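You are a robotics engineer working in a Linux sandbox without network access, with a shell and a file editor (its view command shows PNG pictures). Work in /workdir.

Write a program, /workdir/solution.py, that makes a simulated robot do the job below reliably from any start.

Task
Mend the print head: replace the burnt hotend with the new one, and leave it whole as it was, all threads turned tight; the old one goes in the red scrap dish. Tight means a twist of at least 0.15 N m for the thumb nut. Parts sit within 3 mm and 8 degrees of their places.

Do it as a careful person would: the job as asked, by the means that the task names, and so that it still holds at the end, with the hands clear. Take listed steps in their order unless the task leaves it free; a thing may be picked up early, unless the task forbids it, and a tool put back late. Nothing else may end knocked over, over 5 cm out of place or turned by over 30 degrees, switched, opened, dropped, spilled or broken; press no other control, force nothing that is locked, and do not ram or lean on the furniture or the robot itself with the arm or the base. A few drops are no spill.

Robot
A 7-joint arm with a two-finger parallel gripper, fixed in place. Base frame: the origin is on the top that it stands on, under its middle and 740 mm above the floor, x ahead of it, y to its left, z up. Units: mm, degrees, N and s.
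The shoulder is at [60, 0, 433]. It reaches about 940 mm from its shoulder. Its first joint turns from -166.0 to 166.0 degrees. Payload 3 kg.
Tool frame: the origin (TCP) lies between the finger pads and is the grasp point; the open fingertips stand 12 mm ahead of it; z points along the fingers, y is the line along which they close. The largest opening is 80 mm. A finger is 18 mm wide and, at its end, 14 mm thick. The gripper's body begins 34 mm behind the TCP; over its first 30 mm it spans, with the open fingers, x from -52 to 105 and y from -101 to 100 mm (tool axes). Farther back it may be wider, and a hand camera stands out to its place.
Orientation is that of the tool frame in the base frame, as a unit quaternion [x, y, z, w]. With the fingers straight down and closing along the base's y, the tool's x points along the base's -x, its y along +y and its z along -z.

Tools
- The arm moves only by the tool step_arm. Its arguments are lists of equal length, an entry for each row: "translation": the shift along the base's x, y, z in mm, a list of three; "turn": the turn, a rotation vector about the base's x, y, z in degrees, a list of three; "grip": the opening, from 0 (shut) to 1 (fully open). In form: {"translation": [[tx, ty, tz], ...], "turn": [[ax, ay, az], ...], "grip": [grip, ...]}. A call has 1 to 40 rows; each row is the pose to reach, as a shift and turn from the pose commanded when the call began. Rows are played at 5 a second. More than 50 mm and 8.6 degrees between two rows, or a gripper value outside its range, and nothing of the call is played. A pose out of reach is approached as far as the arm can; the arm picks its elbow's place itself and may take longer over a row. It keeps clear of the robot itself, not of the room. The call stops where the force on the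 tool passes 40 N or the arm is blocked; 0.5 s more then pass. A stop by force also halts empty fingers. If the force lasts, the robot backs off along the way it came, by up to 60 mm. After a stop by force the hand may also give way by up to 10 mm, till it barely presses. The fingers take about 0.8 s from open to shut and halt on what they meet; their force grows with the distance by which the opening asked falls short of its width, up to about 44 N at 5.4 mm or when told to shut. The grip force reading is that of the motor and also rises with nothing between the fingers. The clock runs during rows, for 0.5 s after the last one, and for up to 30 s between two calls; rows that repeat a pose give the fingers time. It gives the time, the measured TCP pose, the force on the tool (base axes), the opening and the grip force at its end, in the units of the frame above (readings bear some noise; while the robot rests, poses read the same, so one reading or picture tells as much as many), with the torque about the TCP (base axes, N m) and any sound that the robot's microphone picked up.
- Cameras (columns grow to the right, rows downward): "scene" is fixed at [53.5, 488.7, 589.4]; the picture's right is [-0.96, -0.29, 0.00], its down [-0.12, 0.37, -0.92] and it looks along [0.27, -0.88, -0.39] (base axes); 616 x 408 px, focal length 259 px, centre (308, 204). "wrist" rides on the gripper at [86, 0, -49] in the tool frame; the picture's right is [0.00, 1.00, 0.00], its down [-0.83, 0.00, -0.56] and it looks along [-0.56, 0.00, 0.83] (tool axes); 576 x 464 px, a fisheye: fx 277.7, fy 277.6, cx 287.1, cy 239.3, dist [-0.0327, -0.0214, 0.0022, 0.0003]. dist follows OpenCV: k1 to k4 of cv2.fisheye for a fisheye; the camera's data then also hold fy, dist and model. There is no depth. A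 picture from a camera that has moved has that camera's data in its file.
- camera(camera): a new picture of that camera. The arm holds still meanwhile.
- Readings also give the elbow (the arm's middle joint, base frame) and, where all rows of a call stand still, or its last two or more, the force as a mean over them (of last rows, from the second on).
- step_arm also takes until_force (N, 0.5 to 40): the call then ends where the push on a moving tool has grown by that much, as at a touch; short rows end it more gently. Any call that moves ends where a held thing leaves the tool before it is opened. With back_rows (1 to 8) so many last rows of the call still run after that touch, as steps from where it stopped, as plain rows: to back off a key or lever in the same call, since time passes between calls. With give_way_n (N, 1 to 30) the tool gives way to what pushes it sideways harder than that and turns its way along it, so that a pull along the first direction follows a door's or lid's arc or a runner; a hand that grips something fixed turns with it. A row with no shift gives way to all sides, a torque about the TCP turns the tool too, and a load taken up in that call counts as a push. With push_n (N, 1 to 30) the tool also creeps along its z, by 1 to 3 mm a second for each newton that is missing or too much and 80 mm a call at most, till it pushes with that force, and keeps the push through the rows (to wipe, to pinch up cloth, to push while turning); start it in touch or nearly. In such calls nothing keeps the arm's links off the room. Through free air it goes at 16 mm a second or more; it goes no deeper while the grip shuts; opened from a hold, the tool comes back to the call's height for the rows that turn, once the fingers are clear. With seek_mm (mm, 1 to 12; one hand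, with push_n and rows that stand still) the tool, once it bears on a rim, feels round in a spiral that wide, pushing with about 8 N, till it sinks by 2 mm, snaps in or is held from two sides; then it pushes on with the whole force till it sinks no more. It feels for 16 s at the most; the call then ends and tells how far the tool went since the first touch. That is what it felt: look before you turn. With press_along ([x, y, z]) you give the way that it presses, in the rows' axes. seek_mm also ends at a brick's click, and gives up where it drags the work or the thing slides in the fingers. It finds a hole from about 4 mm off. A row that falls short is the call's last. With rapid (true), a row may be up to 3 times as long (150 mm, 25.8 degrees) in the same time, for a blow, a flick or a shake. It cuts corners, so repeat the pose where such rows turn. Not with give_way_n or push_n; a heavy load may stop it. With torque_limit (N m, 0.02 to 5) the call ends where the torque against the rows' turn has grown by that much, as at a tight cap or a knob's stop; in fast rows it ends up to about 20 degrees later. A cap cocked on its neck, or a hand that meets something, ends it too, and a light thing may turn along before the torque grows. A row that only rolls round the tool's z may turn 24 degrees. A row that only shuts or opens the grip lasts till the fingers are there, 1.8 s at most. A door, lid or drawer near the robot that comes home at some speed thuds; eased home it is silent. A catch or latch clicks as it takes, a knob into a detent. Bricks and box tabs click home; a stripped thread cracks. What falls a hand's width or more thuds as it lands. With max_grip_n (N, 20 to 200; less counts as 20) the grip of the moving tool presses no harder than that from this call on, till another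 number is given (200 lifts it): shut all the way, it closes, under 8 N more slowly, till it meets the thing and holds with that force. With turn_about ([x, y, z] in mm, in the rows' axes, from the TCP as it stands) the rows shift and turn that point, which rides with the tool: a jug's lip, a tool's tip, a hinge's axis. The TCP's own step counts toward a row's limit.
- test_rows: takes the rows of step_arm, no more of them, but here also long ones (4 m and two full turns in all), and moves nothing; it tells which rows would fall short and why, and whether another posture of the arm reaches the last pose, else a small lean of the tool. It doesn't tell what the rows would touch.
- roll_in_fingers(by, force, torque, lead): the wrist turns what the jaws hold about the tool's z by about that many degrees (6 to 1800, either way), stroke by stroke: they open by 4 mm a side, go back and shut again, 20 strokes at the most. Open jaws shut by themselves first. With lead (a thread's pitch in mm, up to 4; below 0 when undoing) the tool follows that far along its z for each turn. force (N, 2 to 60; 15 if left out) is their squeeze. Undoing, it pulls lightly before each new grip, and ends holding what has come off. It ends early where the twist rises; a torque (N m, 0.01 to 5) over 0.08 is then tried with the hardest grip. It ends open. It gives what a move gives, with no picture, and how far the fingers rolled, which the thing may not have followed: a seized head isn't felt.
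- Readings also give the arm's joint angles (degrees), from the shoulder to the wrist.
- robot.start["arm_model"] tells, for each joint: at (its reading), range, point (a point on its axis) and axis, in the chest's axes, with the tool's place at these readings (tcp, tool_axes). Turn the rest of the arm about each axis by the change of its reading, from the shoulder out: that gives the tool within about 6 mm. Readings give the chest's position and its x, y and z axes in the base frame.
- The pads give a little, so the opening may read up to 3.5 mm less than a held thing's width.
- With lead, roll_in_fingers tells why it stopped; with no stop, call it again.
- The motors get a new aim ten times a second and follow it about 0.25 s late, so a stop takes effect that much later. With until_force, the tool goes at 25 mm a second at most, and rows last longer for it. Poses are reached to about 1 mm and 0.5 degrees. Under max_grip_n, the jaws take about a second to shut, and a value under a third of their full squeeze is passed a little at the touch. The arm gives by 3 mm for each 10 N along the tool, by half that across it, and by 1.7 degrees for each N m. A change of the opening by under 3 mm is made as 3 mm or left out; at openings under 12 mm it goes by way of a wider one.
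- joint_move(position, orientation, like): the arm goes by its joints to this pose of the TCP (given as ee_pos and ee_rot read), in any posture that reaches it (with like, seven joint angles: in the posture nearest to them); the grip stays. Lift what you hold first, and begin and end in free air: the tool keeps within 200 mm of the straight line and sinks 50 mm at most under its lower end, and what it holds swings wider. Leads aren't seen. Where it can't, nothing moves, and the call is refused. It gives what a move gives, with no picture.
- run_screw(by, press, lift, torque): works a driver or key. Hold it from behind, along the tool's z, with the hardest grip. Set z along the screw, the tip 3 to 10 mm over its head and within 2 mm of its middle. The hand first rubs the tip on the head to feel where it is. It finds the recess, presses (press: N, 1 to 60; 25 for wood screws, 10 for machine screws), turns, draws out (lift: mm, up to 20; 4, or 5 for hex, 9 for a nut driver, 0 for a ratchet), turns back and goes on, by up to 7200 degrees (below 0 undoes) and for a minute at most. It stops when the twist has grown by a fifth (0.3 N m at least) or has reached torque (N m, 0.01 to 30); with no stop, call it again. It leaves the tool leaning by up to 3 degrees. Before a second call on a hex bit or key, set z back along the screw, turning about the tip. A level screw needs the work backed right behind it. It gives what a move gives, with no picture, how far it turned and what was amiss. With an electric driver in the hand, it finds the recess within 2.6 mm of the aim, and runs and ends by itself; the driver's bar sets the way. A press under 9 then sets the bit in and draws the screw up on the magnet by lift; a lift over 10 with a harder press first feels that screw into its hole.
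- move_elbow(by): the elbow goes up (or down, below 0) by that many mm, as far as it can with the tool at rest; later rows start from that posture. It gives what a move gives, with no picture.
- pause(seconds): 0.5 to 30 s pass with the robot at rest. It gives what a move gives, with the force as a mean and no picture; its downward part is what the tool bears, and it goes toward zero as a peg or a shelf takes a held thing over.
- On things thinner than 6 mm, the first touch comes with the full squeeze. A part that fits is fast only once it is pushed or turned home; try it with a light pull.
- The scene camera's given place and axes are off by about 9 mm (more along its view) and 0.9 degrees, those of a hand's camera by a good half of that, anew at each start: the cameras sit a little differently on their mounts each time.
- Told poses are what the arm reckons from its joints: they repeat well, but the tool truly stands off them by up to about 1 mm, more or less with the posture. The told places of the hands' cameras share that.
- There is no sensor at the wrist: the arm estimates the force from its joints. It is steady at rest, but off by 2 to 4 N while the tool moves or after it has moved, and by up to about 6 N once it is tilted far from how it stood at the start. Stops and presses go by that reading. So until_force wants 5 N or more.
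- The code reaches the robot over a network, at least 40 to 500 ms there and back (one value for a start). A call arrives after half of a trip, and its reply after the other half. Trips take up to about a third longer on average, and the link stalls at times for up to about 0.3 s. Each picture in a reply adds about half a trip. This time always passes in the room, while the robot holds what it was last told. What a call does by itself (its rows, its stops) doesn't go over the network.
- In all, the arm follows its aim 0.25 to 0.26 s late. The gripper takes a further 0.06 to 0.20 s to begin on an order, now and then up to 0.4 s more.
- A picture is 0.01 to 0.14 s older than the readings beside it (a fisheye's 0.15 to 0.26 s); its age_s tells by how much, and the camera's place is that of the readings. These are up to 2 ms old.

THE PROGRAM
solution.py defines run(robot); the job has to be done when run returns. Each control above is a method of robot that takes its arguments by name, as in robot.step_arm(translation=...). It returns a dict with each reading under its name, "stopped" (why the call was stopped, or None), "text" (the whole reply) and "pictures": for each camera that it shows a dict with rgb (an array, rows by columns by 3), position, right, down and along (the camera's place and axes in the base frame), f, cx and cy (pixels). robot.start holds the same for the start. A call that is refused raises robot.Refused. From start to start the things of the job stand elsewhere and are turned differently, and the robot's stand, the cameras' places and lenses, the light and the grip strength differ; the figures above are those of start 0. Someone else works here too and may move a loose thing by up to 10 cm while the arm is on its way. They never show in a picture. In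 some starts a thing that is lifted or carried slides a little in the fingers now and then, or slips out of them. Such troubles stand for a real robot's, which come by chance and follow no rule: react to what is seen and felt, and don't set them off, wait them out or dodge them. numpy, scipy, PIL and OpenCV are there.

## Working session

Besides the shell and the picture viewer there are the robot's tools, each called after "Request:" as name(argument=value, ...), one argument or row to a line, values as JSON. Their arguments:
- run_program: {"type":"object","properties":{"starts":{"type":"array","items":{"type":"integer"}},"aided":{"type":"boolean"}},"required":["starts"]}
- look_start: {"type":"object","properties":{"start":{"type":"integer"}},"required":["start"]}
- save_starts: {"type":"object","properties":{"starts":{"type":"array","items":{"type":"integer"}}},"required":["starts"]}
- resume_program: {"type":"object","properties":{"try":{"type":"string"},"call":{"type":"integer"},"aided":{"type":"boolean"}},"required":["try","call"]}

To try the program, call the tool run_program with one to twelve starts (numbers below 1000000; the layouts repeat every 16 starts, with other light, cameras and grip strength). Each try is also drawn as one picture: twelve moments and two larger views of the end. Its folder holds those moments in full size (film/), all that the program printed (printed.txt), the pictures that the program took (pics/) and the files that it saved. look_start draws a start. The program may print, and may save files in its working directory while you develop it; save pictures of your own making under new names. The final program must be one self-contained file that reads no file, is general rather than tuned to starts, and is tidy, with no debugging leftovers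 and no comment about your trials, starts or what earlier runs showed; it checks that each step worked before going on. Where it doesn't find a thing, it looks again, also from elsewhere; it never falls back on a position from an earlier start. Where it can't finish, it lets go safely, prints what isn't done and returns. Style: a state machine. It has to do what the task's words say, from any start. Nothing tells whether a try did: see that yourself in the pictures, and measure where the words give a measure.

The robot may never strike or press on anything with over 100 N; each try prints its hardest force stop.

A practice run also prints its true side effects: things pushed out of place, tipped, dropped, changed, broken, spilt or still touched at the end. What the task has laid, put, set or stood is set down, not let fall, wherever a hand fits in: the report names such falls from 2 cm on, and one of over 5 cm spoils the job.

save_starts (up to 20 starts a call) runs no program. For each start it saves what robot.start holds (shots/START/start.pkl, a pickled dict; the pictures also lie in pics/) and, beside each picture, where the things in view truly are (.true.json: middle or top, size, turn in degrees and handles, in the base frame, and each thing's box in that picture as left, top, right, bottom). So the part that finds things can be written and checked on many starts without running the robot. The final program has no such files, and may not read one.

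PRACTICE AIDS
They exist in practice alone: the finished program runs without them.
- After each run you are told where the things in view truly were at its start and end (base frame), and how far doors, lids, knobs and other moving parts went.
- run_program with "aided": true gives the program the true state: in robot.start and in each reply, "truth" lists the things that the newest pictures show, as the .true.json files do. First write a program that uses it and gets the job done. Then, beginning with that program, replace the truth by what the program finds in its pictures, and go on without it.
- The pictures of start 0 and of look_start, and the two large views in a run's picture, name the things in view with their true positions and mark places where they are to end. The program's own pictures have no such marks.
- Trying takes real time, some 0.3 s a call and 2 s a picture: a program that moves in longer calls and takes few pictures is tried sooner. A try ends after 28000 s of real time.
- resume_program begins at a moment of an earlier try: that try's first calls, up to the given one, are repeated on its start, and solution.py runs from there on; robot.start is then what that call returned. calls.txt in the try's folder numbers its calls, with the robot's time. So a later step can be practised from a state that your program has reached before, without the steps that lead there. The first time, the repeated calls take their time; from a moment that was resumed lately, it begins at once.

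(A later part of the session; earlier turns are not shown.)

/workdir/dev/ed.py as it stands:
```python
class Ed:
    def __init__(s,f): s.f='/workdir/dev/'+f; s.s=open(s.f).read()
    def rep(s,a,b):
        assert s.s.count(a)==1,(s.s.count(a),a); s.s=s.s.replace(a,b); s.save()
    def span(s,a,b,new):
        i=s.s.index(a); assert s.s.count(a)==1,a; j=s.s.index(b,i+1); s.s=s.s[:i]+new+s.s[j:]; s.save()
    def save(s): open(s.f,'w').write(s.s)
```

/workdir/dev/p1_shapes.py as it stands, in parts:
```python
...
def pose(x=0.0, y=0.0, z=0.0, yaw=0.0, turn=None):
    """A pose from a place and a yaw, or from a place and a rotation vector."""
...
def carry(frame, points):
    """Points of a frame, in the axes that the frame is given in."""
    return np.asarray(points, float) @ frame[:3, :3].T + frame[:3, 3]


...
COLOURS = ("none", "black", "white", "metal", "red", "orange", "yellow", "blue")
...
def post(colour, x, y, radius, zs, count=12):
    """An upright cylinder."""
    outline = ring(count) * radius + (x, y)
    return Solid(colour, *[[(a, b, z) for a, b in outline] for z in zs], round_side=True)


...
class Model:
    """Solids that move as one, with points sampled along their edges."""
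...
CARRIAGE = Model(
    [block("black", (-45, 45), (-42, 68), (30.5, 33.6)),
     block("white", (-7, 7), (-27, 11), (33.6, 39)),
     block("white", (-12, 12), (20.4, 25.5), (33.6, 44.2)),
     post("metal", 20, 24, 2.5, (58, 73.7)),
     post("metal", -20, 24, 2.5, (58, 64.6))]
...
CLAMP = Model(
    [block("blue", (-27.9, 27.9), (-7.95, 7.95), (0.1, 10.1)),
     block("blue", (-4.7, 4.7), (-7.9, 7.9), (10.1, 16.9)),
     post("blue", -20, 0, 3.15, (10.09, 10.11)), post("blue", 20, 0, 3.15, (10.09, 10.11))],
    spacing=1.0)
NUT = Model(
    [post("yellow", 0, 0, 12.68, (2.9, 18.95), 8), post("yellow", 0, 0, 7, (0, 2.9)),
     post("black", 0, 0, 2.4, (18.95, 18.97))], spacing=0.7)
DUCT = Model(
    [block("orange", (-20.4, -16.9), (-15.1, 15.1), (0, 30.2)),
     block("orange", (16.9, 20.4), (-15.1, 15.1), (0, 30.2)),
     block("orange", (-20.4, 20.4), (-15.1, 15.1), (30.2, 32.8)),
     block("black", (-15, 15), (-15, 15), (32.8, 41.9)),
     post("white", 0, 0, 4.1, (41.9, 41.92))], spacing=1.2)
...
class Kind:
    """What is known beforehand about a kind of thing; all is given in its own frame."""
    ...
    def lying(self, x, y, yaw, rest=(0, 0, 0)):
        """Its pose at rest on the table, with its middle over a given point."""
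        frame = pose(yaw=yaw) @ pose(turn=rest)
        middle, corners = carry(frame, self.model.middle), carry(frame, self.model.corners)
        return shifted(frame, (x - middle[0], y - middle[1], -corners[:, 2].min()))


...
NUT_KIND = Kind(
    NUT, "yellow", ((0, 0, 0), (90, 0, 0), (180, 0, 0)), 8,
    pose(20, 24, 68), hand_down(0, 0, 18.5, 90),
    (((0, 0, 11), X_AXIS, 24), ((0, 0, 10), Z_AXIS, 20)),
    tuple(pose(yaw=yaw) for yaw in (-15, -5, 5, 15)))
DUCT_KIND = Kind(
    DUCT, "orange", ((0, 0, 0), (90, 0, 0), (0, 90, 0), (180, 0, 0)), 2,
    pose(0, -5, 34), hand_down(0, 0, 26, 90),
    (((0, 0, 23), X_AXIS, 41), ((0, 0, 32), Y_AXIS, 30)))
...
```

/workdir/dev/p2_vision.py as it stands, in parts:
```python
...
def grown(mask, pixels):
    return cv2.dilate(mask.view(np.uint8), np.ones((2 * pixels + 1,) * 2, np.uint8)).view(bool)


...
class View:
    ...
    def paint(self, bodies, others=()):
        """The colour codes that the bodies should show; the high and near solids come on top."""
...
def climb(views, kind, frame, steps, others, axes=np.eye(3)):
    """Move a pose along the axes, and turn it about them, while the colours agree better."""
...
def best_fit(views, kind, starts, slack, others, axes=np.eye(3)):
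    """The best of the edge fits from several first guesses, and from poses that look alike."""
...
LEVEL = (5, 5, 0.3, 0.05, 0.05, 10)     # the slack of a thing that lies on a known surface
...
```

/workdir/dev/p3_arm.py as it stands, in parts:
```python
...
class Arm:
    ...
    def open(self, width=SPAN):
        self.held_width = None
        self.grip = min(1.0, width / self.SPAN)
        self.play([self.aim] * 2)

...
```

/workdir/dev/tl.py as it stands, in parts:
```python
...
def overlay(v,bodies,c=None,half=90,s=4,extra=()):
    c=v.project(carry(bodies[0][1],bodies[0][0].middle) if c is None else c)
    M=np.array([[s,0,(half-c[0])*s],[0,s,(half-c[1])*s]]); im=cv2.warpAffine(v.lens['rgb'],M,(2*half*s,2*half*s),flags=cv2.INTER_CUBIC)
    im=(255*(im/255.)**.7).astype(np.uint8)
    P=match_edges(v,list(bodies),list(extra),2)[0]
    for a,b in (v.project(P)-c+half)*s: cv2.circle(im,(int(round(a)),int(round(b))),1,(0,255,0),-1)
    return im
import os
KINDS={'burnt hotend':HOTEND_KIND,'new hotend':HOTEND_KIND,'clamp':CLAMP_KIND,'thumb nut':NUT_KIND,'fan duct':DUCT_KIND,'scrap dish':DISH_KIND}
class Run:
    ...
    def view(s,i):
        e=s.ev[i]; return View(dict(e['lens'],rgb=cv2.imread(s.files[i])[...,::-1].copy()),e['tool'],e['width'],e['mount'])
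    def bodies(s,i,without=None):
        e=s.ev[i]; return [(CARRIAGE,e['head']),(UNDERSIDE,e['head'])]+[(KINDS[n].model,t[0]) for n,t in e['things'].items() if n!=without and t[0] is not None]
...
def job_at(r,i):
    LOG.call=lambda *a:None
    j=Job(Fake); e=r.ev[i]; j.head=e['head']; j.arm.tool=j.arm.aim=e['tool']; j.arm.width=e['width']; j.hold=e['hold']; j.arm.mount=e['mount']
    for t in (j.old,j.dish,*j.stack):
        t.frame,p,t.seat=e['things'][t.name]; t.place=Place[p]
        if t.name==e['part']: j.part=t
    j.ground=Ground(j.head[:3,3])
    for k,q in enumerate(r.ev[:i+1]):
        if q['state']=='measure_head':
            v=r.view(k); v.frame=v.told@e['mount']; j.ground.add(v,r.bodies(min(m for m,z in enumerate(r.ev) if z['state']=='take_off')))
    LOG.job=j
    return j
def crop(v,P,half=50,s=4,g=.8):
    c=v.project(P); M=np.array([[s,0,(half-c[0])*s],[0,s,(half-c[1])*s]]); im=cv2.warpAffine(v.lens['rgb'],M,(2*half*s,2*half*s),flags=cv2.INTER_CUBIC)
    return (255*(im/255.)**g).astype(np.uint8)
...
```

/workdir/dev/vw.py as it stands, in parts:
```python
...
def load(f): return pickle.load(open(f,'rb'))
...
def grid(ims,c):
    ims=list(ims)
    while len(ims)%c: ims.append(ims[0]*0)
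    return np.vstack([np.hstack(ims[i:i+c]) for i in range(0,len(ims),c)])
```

View /workdir/view/a.png

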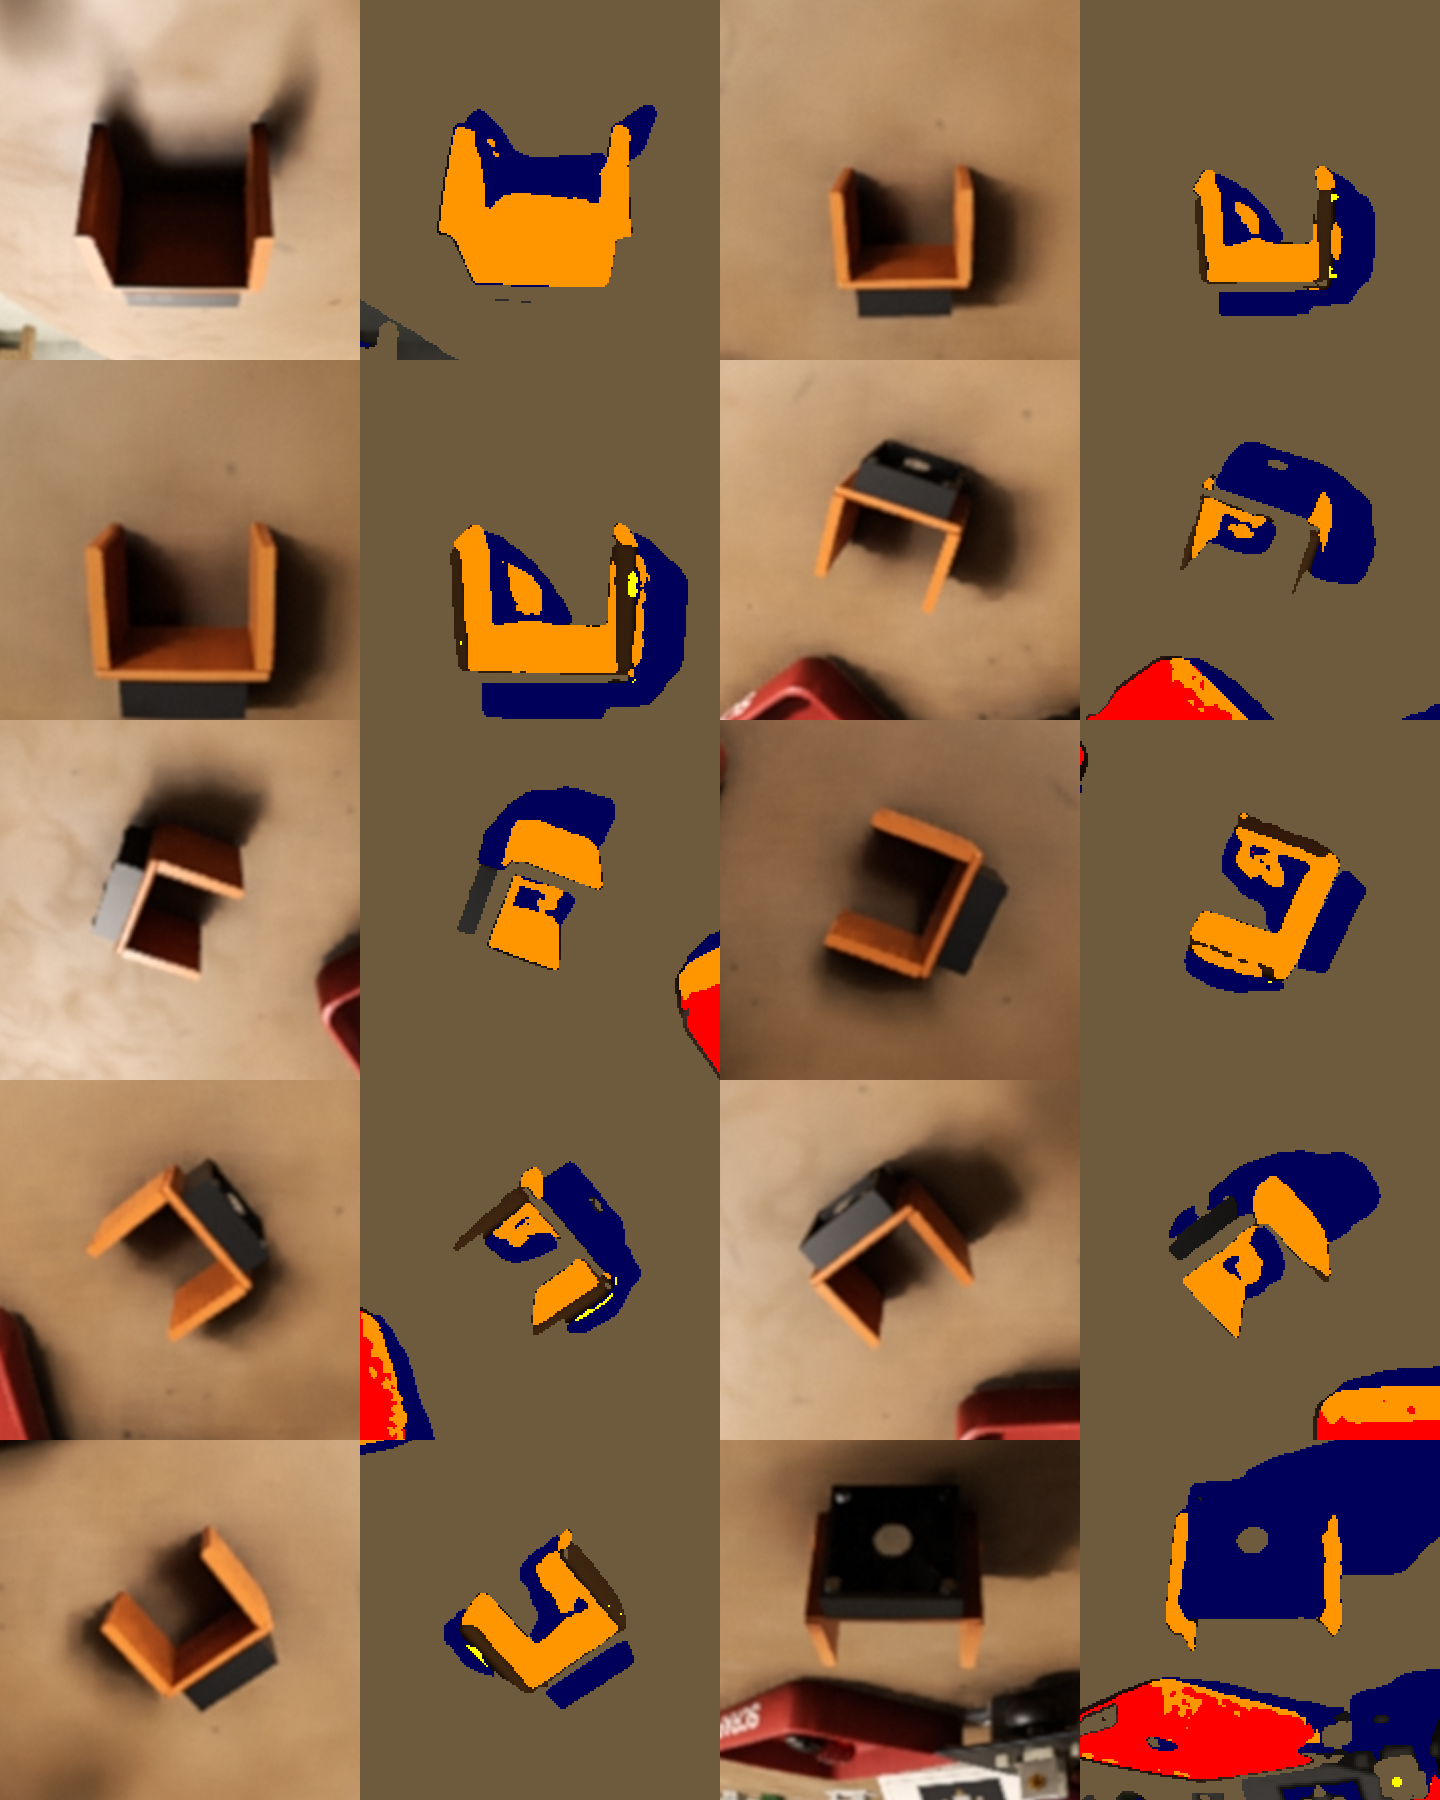

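```bash
cd /workdir/dev; cat cs2.py | head -50; ls /workdir/runs | tail -30; cat t1.py
```

```text
from tl import *
D=load('cs.pkl'); off=float(sys.argv[1]); ims=[]
col=dict(table=(160,120,90),black=(130,130,130),red=(255,0,0),orange=(255,150,0),yellow=(255,255,0),blue=(60,60,255))
for lo,hi in((0,12),(12,22),(22,35),(35,60),(60,120),(120,999)):
    im=np.zeros((600,600,3),np.uint8)
    P=[]
    for k,c in col.items():
        x=D[k]; x=x[(x[:,:3].max(1)>=lo)&(x[:,:3].max(1)<hi)]; x=x[np.random.permutation(len(x))[:2500]]
        l=np.log(x[:,:3]+off)-np.log(x[:,3:6]+off); P+=[(a,b,c) for a,b in zip(l[:,0]-l[:,1],l[:,1]-l[:,2])]
    for i in np.random.permutation(len(P)):
        a,b,c=P[i]; cv2.circle(im,(int(300+a*150),int(300-b*150)),1,c,-1)
    for t in np.arange(-2,2.1,.5): cv2.line(im,(int(300+t*150),295),(int(300+t*150),305),(255,255,255)); cv2.line(im,(295,int(300+t*150)),(305,int(300+t*150)),(255,255,255))
    cv2.putText(im,f'{lo}-{hi}',(10,30),0,1,(255,255,255)); ims.append(im)
save('a',grid(ims,3))
016_start14
017_start14
018_start14
019_start14
020_start0
021_start0
022_start14
023_start14
024_start14
025_start14
026_start0
026_start1
026_start2
026_start4
027_start1
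027_start10
027_start3
027_start4
027_start5
027_start6
027_start8
027_start9
028_start10
028_start11
028_start12
028_start13
028_start15
028_start16
028_start4
028_start6
from tl import *
res={}
for s in range(16):
    if s==7: continue
    P={n:load(f'{sdir(s)}/v_{n}.pkl') for n in('s0','s1','s2','c0','c1','c2','c3')}
    t=true(P['c1'],'hotend clamp'); H0=pose(*t['centre'][:2],0,t['yaw'])@pose(0,-24,0)
    V={n:mk(P[n]) for n in P}; t0=time.time()
    hs=[spot_head(V[n]) for n in('s0','s1','s2')]; t1=time.time()
    H,M,sup=calibrate([V[n] for n in('s2','c0','c1','c2','c3')],hs[2]); res[s]=(H,M); t2=time.time()
    print(s,*[None if h is None else rel(H0,h)[[0,1,5]].round() for h in hs],'head',rel(H0,H)[[0,1,5]],'mount',rel(np.eye(4),M),'sup',np.array(sup),round(t1-t0,1),round(t2-t1,1))
    B=whole_head(H)+[(UNDERSIDE,H)]
    for n in('s2','c0'):
        t0=time.time(); d=spot_lying([V[n]],DISH_KIND,B,None); t=true(P[n],'red scrap dish') or true(P[n],'red scrap dish inside'); out=[]
        if d and t: out+=['dish',rel(pose(*t.get('centre',t.get('top'))[:2],0,t['yaw']),d.frame)[[0,1,5]],round(d.support,2),round(d.agreement,2)]
        h=spot_lying([V[n]],HOTEND_KIND,B+([(DISH,d.frame)] if d else []),None); t=true(P[n],'new hotend')
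        if h and t: out+=['hot',rel(pose(*t['centre'][:2],0,t['yaw']),h.frame),round(h.support,2),round(h.agreement,2)]
        print('   ',n,*out,round(time.time()-t0,1))
pickle.dump(res,open('cal.pkl','wb'))
```

```bash
cd /workdir/dev; cat > cs3.py <<'E'
from tl import *
# labelled pixel colours, relative to each picture's table hue
D=collections.defaultdict(list); rng=np.random.default_rng(0)
def feats(v):
    img=cv2.GaussianBlur(v.image,(0,0),0.8)
    logs=cv2.GaussianBlur(np.log(v.image+3),(0,0),1.0); r,g,b=np.moveaxis(logs,-1,0); value=np.exp(logs.max(2)); warm,sandy=r-g,g-b
    brown=v.valid&(warm>.05)&(warm<.6)&(sandy>.05)&(sandy<.75)&(value>60)
    if brown.sum()<2000: return None
    w0,s0=np.median(warm[brown]),np.median(sandy[brown])
    return np.dstack([warm-w0,sandy-s0,value,value*0+w0,value*0+s0])
def add(v,bodies,fixed):
    f=feats(v)
    if f is None: return
    p=v.paint(bodies)
    own=v.paint(fixed,[b for b in bodies if not any(b is q for q in fixed)])
    for k in ('red','orange','yellow','blue'):
        m=~grown(own!=COLOURS.index(k),1)&v.valid
        x=f[m]; D[k].append(x[rng.permutation(len(x))[:400]])
    for m,fr in fixed:
        if m in (DUCT,NUT,CLAMP) and carry(fr,m.corners)[:,2].min()<3:
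            a=v.paint([(m,fr)])>0; x=f[grown(a,25)&~grown(p>0,4)&v.valid]; D['table'].append(x[rng.permutation(len(x))[:400]])
for name in sorted(os.listdir('/workdir/runs')):
    if name<'026': continue
    r=Run(name)
    for i,e in enumerate(r.ev[:-1]):
        n=r.ev[i+1]
        if e['state'] in('take_off','verify','inspect') or e['state']=='pick_up' and n['state']=='insert':
            v=r.view(i)
            if e['state']=='pick_up':
                t=e['things'][e['part']]; s=best_fit([v],KINDS[e['part']],[t[0]],LEVEL,r.bodies(i,e['part']))
                if s.support>.5: b=(KINDS[e['part']].model,s.frame); add(v,r.bodies(i,e['part'])+[b],[b])
            else:
                B=[(CARRIAGE,e['head'])]+[(KINDS[k].model,t[0]) for k,t in e['things'].items() if t[0] is not None and k!='burnt hotend']
                add(v,B,[(KINDS[k].model,t[0]) for k,t in e['things'].items() if t[1]=='SEAT' and k!='burnt hotend'] and [b for b in B[1:] if b[1][2,3]>20])
r=Run('028_start6'); h=r.ev[9]['head']
for ii,f in (((35,36),pose(-51,-288,15,turn=(76,57.6,57.6))),((38,39,40),pose(-6.6,-145.8,15,turn=(15.7,119.3,119.3))),(range(53,70),pose(-5.2,-143.3,15.2,turn=(87.5,-24.8,-24.8)))):
    for i in ii:
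        v=r.view(i); s=best_fit([v],DUCT_KIND,[h@f],LEVEL,r.bodies(i,'fan duct')); print(i,s.support,s.agreement)
        if s.support>.4:
            b=(DUCT,s.frame)
            for _ in range(3): add(v,r.bodies(i,'fan duct')+[b],[b])
pickle.dump({k:np.vstack(x) for k,x in D.items()},open('cs3.pkl','wb'))
E
time python cs3.py
cat > cs4.py <<'E'
from tl import *
D=load('cs3.pkl'); ims=[]
print({k:len(x) for k,x in D.items()}); print(np.percentile(D['table'][:,3:],[0,5,50,95,100],axis=0))
col=dict(table=(160,160,160),red=(255,0,0),orange=(255,130,0),yellow=(255,255,0),blue=(60,60,255))
for lo,hi in((11,25),(25,50),(50,90),(90,140),(140,190),(190,999)):
    im=np.zeros((600,600,3),np.uint8); P=[]
    for k,c in col.items():
        x=D[k]; x=x[(x[:,2]>=lo)&(x[:,2]<hi)]; x=x[np.random.permutation(len(x))[:2500]]; P+=[(a,b,c) for a,b in x[:,:2]]
    for i in np.random.permutation(len(P)):
        a,b,c=P[i]; cv2.circle(im,(int(200+a*250),int(420-b*250)),1,c,-1)
    for t in np.arange(-2,2.1,.2): cv2.line(im,(int(200+t*250),415),(int(200+t*250),425),(255,255,255)); cv2.line(im,(195,int(420+t*250)),(205,int(420+t*250)),(255,255,255))
    cv2.putText(im,f'{lo}-{hi}',(400,30),0,1,(255,255,255)); ims.append(im)
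save('a',grid(ims,3))
E
python cs4.py
```

```text
35 0.544223798264298 0.5683513444674889
36 0.6012170616865026 0.7669861735516159
38 0.543280223870354 0.5247577092511013
39 0.5347783738381073 0.6546658563674846
40 0.508903167845 0.5262945310606673
53 0.4808065178493367 0.3457987795337193
54 0.6152128138260459 0.20282762370853724
55 0.40734023821279675 0.4567048468421206
56 0.5954649796509314 0.7674060382008626
57 0.4685323792310053 0.3554119547657512
58 0.6099226972535865 0.21084506252453317
59 0.42860264906304396 0.45294428462396524
60 0.5764700455335031 0.7751314568512218
61 0.4818499331883087 0.3529698149951314
62 0.6328839441081079 0.20458177943526903
63 0.3958155908573547 0.45703516108133574
64 0.4842027420294561 0.5320240864924045
65 0.5365501394773909 0.27042156482797225
66 0.5115294850097791 0.5499115347297528
67 0.4828284673315342 0.3268534400609872
68 0.4696170959758022 0.4124675324675325
69 0.0 0.0
{'red': 31588, 'orange': 48677, 'yellow': 42833, 'blue': 66623, 'table': 45600}
[[0.21 0.23]
 [0.22 0.28]
 [0.26 0.36]
 [0.34 0.42]
 [0.37 0.45]]
real	0m46.559s
user	0m52.080s
sys	0m3.449s
```

View /workdir/view/a.png

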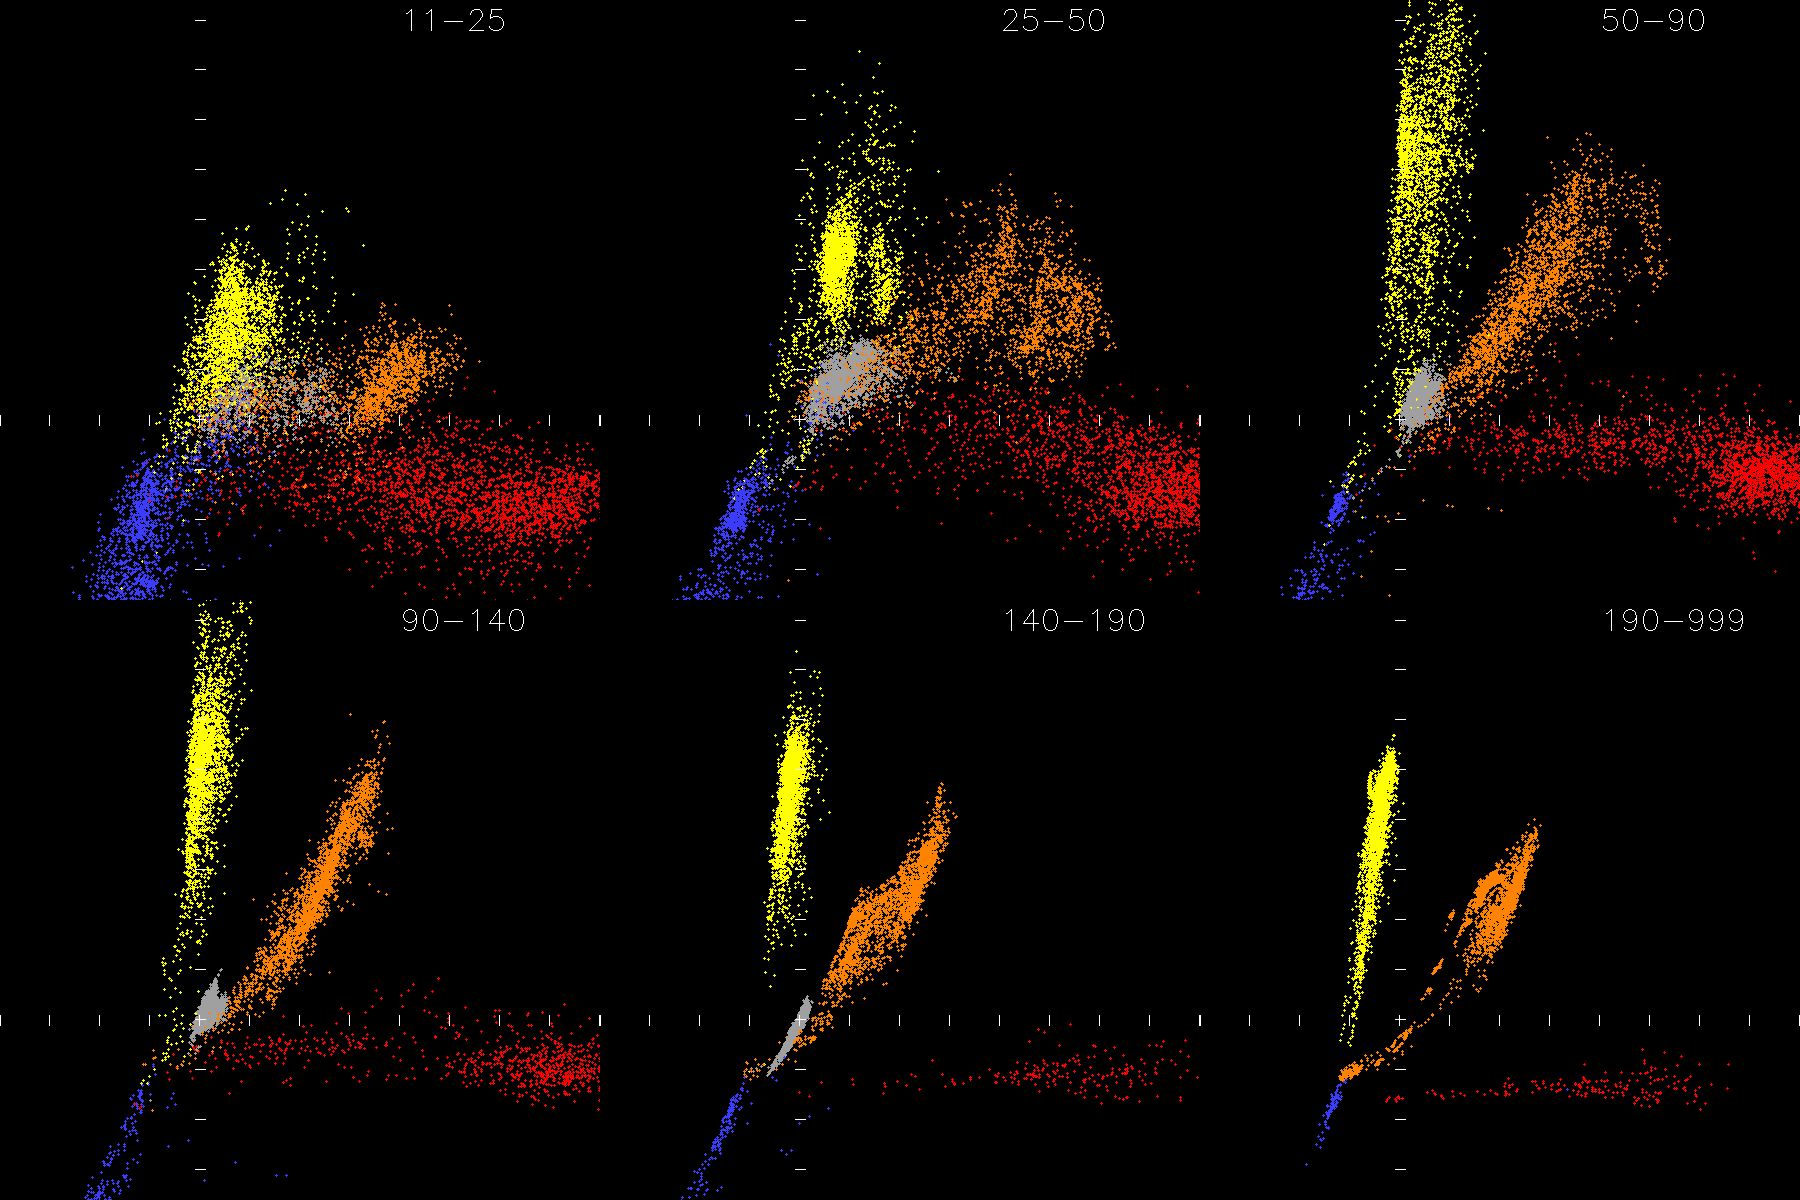

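```bash
cd /workdir/dev; cat > cs5.py <<'E'
from tl import *
D=load('cs3.pkl')
def old(x):
    warm,sandy,value=x[:,0].copy(),x[:,1],x[:,2]
    warm -= np.minimum(5 / value, 0.16)
    redness, deep = warm - 0.3 * sandy, sandy < 0.18 - 5 / value
    return {"table": (np.abs(redness) < 0.14) & (warm + sandy > -0.46) & (sandy < 0.37),"red": (warm > 0.05) & (warm - sandy > 0.42) & deep,
     "orange": (redness > 0.15) & (warm + sandy > 0.4) & ~deep,"yellow": (redness < 0.05) & (sandy > 0.42),"blue": (warm < -0.2) & (sandy < -0.58)}
def new(x):
    warm,sandy,value=x[:,0].copy(),x[:,1],x[:,2]
    shade=np.minimum(5 / value, 0.16); warm -= shade
    redness, deep = warm - 0.2 * sandy, sandy < 0.18 - 5 / value
    rich = warm + sandy > 0.17 + 2.3*shade
    return {"table": (np.abs(warm-0.3*sandy) < 0.14) & (warm + sandy > -0.46) & ~rich,"red": (warm > 0.05) & (warm - sandy > 0.42) & deep,
     "orange": (redness > 0.02) & rich & ~deep,"yellow": (redness < 0.0) & (sandy > 0.42),"blue": (warm < -0.2) & (sandy < -0.58)}
for f in (old,new):
    print(f.__name__)
    for k,x in D.items():
        out=[]
        for lo,hi in((11,25),(25,50),(50,90),(90,140),(140,999)):
            y=x[(x[:,2]>=lo)&(x[:,2]<hi)]; m=f(y); out.append(' '.join(f'{c[0]}{100*v.mean():3.0f}' for c,v in m.items()))
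        print(f'{k:7}',' | '.join(out))
E
python cs5.py
```

```text
old
red     t  3 r 89 o  4 y  0 b  0 | t  1 r 93 o  4 y  0 b  0 | t  1 r 95 o  1 y  0 b  0 | t  3 r 90 o  0 y  0 b  0 | t  3 r 95 o  0 y  0 b  0
orange  t 14 r  1 o 76 y  0 b  0 | t 14 r  0 o 82 y  0 b  0 | t  9 r  0 o 86 y  0 b  0 | t  8 r  0 o 88 y  0 b  0 | t 22 r  0 o 61 y  0 b  0
yellow  t 29 r  0 o  2 y 32 b  0 | t  3 r  0 o  0 y 86 b  0 | t  6 r  0 o  0 y 89 b  0 | t  1 r  0 o  0 y 96 b  0 | t  0 r  0 o  0 y 95 b  0
blue    t  9 r  2 o  0 y  0 b 53 | t  2 r  1 o  0 y  0 b 70 | t  0 r  0 o  0 y  0 b 89 | t  0 r  0 o  0 y  0 b 97 | t  0 r  0 o  0 y  0 b 93
table   t 59 r  0 o 12 y  0 b  0 | t 95 r  0 o  1 y  0 b  0 | t100 r  0 o  0 y  0 b  0 | t100 r  0 o  0 y  0 b  0 | t100 r  0 o  0 y  0 b  0
new
red     t  3 r 89 o  3 y  0 b  0 | t  1 r 93 o  4 y  0 b  0 | t  1 r 95 o  2 y  0 b  0 | t  3 r 90 o  0 y  0 b  0 | t  3 r 95 o  0 y  0 b  0
orange  t 14 r  1 o 66 y  0 b  0 | t 12 r  0 o 83 y  0 b  0 | t  6 r  0 o 91 y  0 b  0 | t  5 r  0 o 93 y  0 b  0 | t  5 r  0 o 93 y  0 b  0
yellow  t 37 r  0 o  6 y 28 b  0 | t  6 r  0 o 15 y 72 b  0 | t  5 r  0 o  1 y 88 b  0 | t  1 r  0 o  0 y 96 b  0 | t  0 r  0 o  0 y 95 b  0
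blue    t  9 r  2 o  0 y  0 b 53 | t  3 r  1 o  0 y  0 b 70 | t  0 r  0 o  0 y  0 b 89 | t  0 r  0 o  0 y  0 b 97 | t  0 r  0 o  0 y  0 b 93
table   t 59 r  0 o  2 y  0 b  0 | t 95 r  0 o  1 y  0 b  0 | t100 r  0 o  0 y  0 b  0 | t100 r  0 o  0 y  0 b  0 | t100 r  0 o  0 y  0 b  0
```

```bash
cd /workdir/dev; python - <<'E'
from ed import Ed
e=Ed('p2_vision.py')
e.span('        warm -= np.minimum(5 / value, 0.16)','            "blue":','''        shade = np.minimum(5 / value, 0.16)     # in the shade, the light comes off the table
        warm -= shade
        rich = warm + sandy > 0.17 + 2.3 * shade
        reddish = warm - 0.2 * sandy > 0.7 * shade
        deep = sandy < 0.18 - 5 / value
        return {
            "table": lit & (np.abs(warm - 0.3 * sandy) < 0.14) & (warm + sandy > -0.46) & ~rich,
            "red": lit & (warm > 0.05) & (warm - sandy > 0.42) & deep,
            "orange": lit & rich & reddish & ~deep,
            "yellow": lit & (sandy > 0.42) & ~reddish,
''')
E
cat > /tmp/a.py <<'E'
exec(open('/workdir/dev/tl.py').read())
ims=[]
for name in ('028_start6','028_start11','028_start12','028_start13','028_start15','028_start16','028_start10'):
    r=Run(name); n=0
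    for i,e in enumerate(r.ev):
        if e['part']=='thumb nut' and e['state']=='pick_up' and n<2:
            n+=1; v=r.view(i); P=carry(e['things']['thumb nut'][0],NUT.middle)
            k=v.lens['f']/np.linalg.norm(v.eye-P); half=int(19*k); im=cv2.resize(crop(v,P,half,8),(400,400),interpolation=cv2.INTER_AREA)
            cv2.putText(im,f'{name} {i}',(5,20),0,.7,(255,255,0),2); ims.append(im)
save('a',grid(ims,4))
E
python /tmp/a.py
```

```text
(no output)
```

View /workdir/view/a.png

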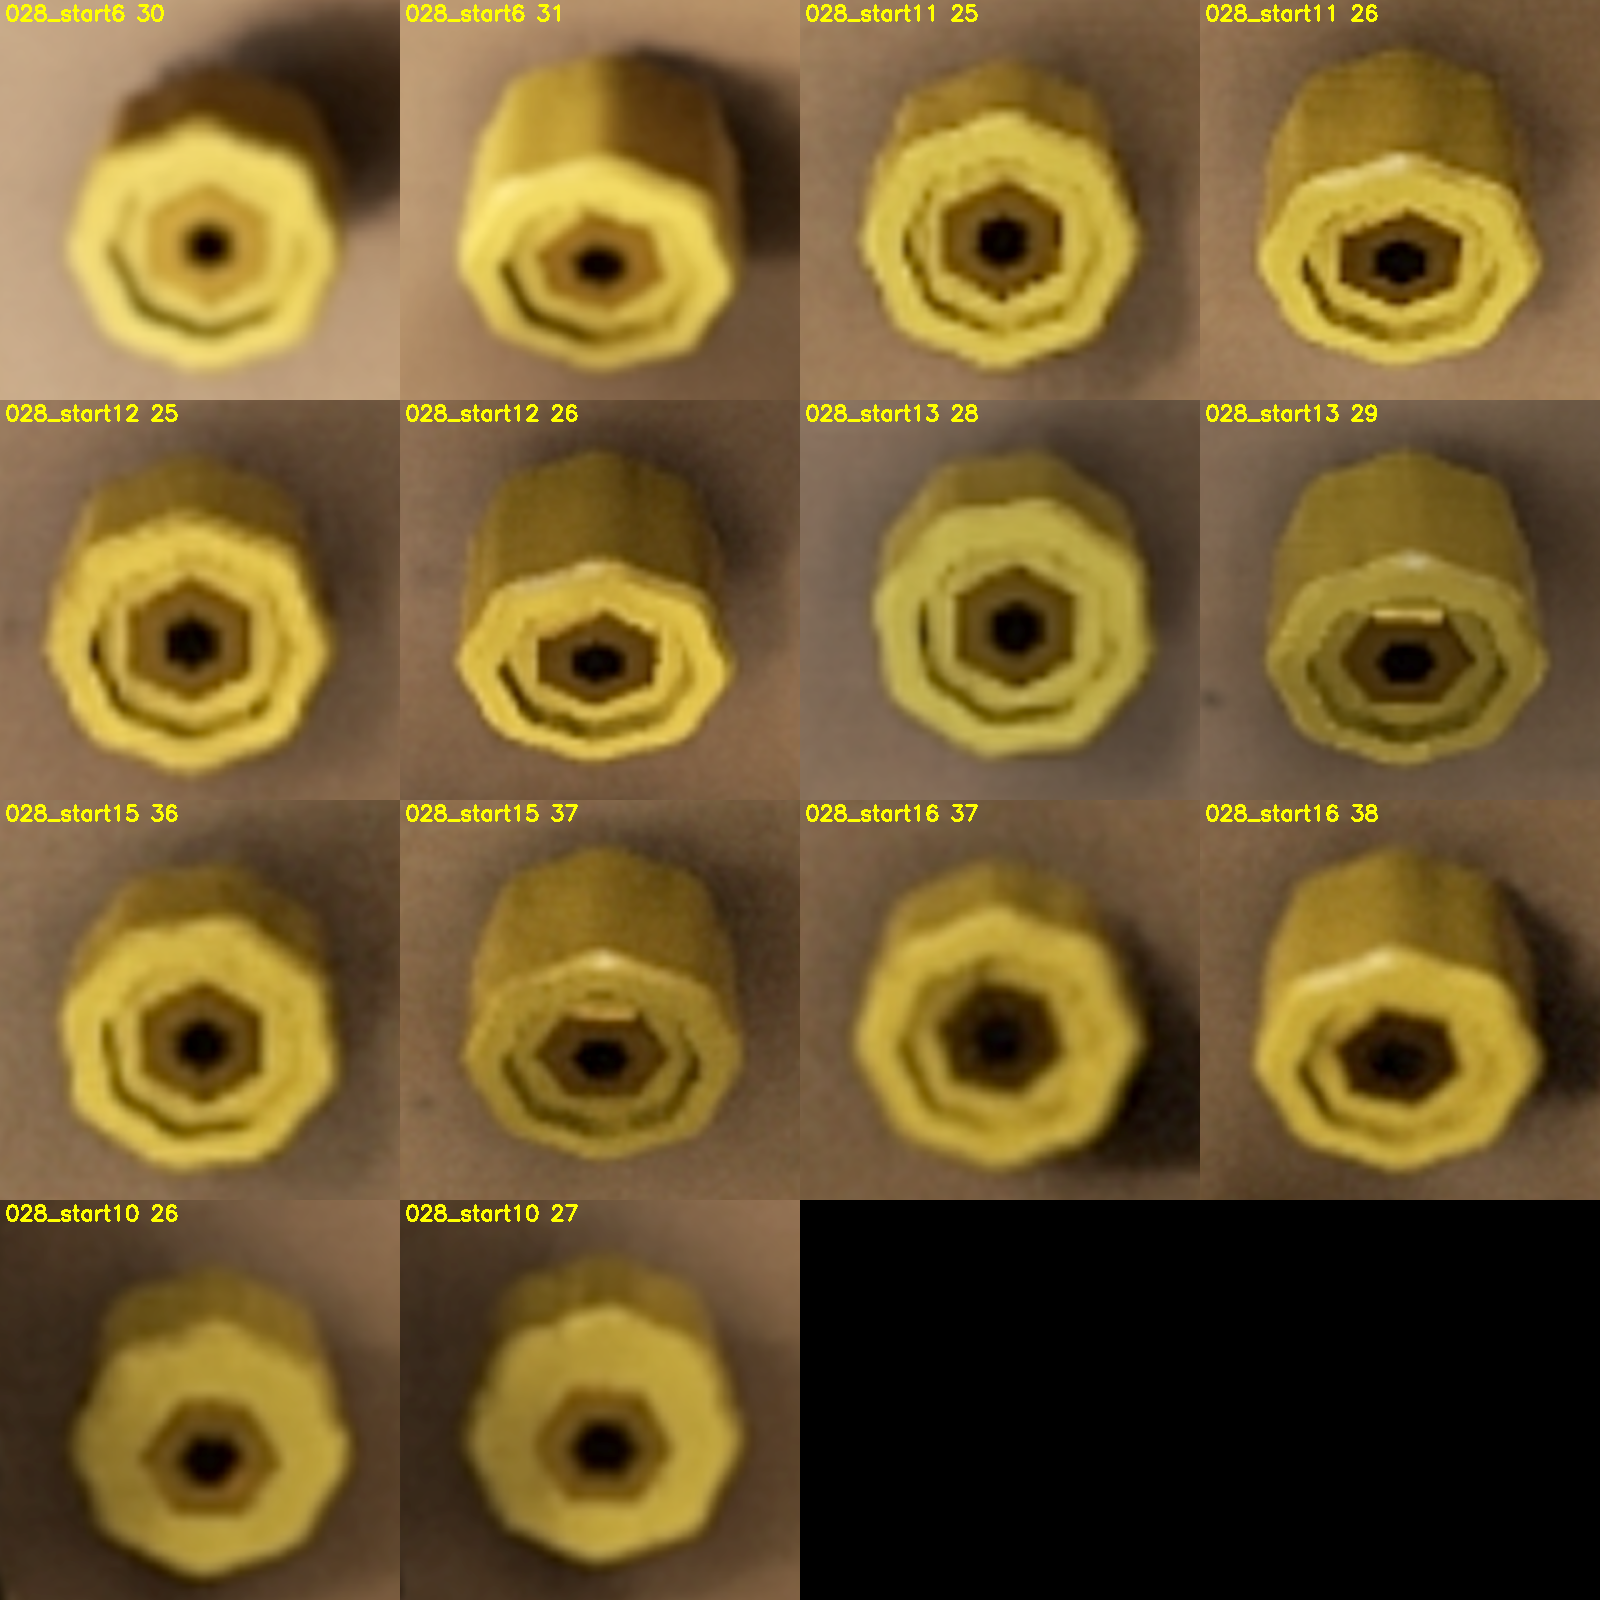

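```bash
cd /workdir/dev; cat > /tmp/a.py <<'E'
exec(open('/workdir/dev/tl.py').read())
# radial structure of the nut's two ends
def mknut(rr=9.6,rb=5.6,zb=18.95,boss=5.8):
    return Model([post("yellow", 0, 0, 12.68, (2.9, 18.95), 8), post("yellow", 0, 0, boss, (0, 2.9)),
     post("yellow", 0, 0, rr, (18.95, 18.96), 8), post("yellow", 0, 0, rb, (18.96, 18.97)),
     post("black", 0, 0, 2.4, (-0.01, 18.98))], spacing=0.7)
N=mknut(); ims=[]
for name,i,flip in (('028_start11',25,0),('028_start11',26,0),('028_start12',26,0),('028_start15',37,0),('028_start4',30,1),('028_start4',29,1),('028_start10',27,1),('028_start4',8,0)):
    r=Run(name); v=r.view(i); f=r.ev[i]['things']['thumb nut'][0]
    if f[2,3]<30: f=NUT_KIND.lying(*f[:2,3],0,(180*flip,0,0))
    K=Kind(N,'yellow',NUT_KIND.rests,8,lookalikes=NUT_KIND.lookalikes)
    f=climb([v],K,f,(2,2,0,0,0,0),[])
    s=best_fit([v],K,[f@pose(yaw=y) for y in (0,15,30)],LEVEL,[])
    print(name,i,s.support,s.agreement,s.frame[:3,3])
    P=carry(s.frame,N.middle); k=v.lens['f']/np.linalg.norm(v.eye-P)
    ims.append(cv2.resize(overlay(v,[(N,s.frame)],half=int(19*k),s=8),(450,450),interpolation=cv2.INTER_AREA))
save('a',grid(ims,4))
E
python /tmp/a.py
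```

```text
028_start11 25 0.7044839540059136 0.860125260960334 [286.61 535.66  -0.19]
028_start11 26 0.6250801431599702 0.8545767246321422 [286.49 535.31  -0.13]
028_start12 26 0.5875343775756002 0.8361439010680157 [210.2  384.68  -0.21]
028_start15 37 0.6612053924343316 0.8587849537634011 [428.18 531.26  -0.2 ]
028_start4 30 0.7152228812224916 0.8315341838403664 [277.69 514.76  19.06]
028_start4 29 0.7485568830933461 0.8109393579072532 [278.35 515.09  18.9 ]
028_start10 27 0.7005110933512915 0.8134933506325008 [ 54.49 491.03  18.82]
028_start4 8 0.6156642767584679 0.7529919877293185 [213.42 664.05  67.15]
```

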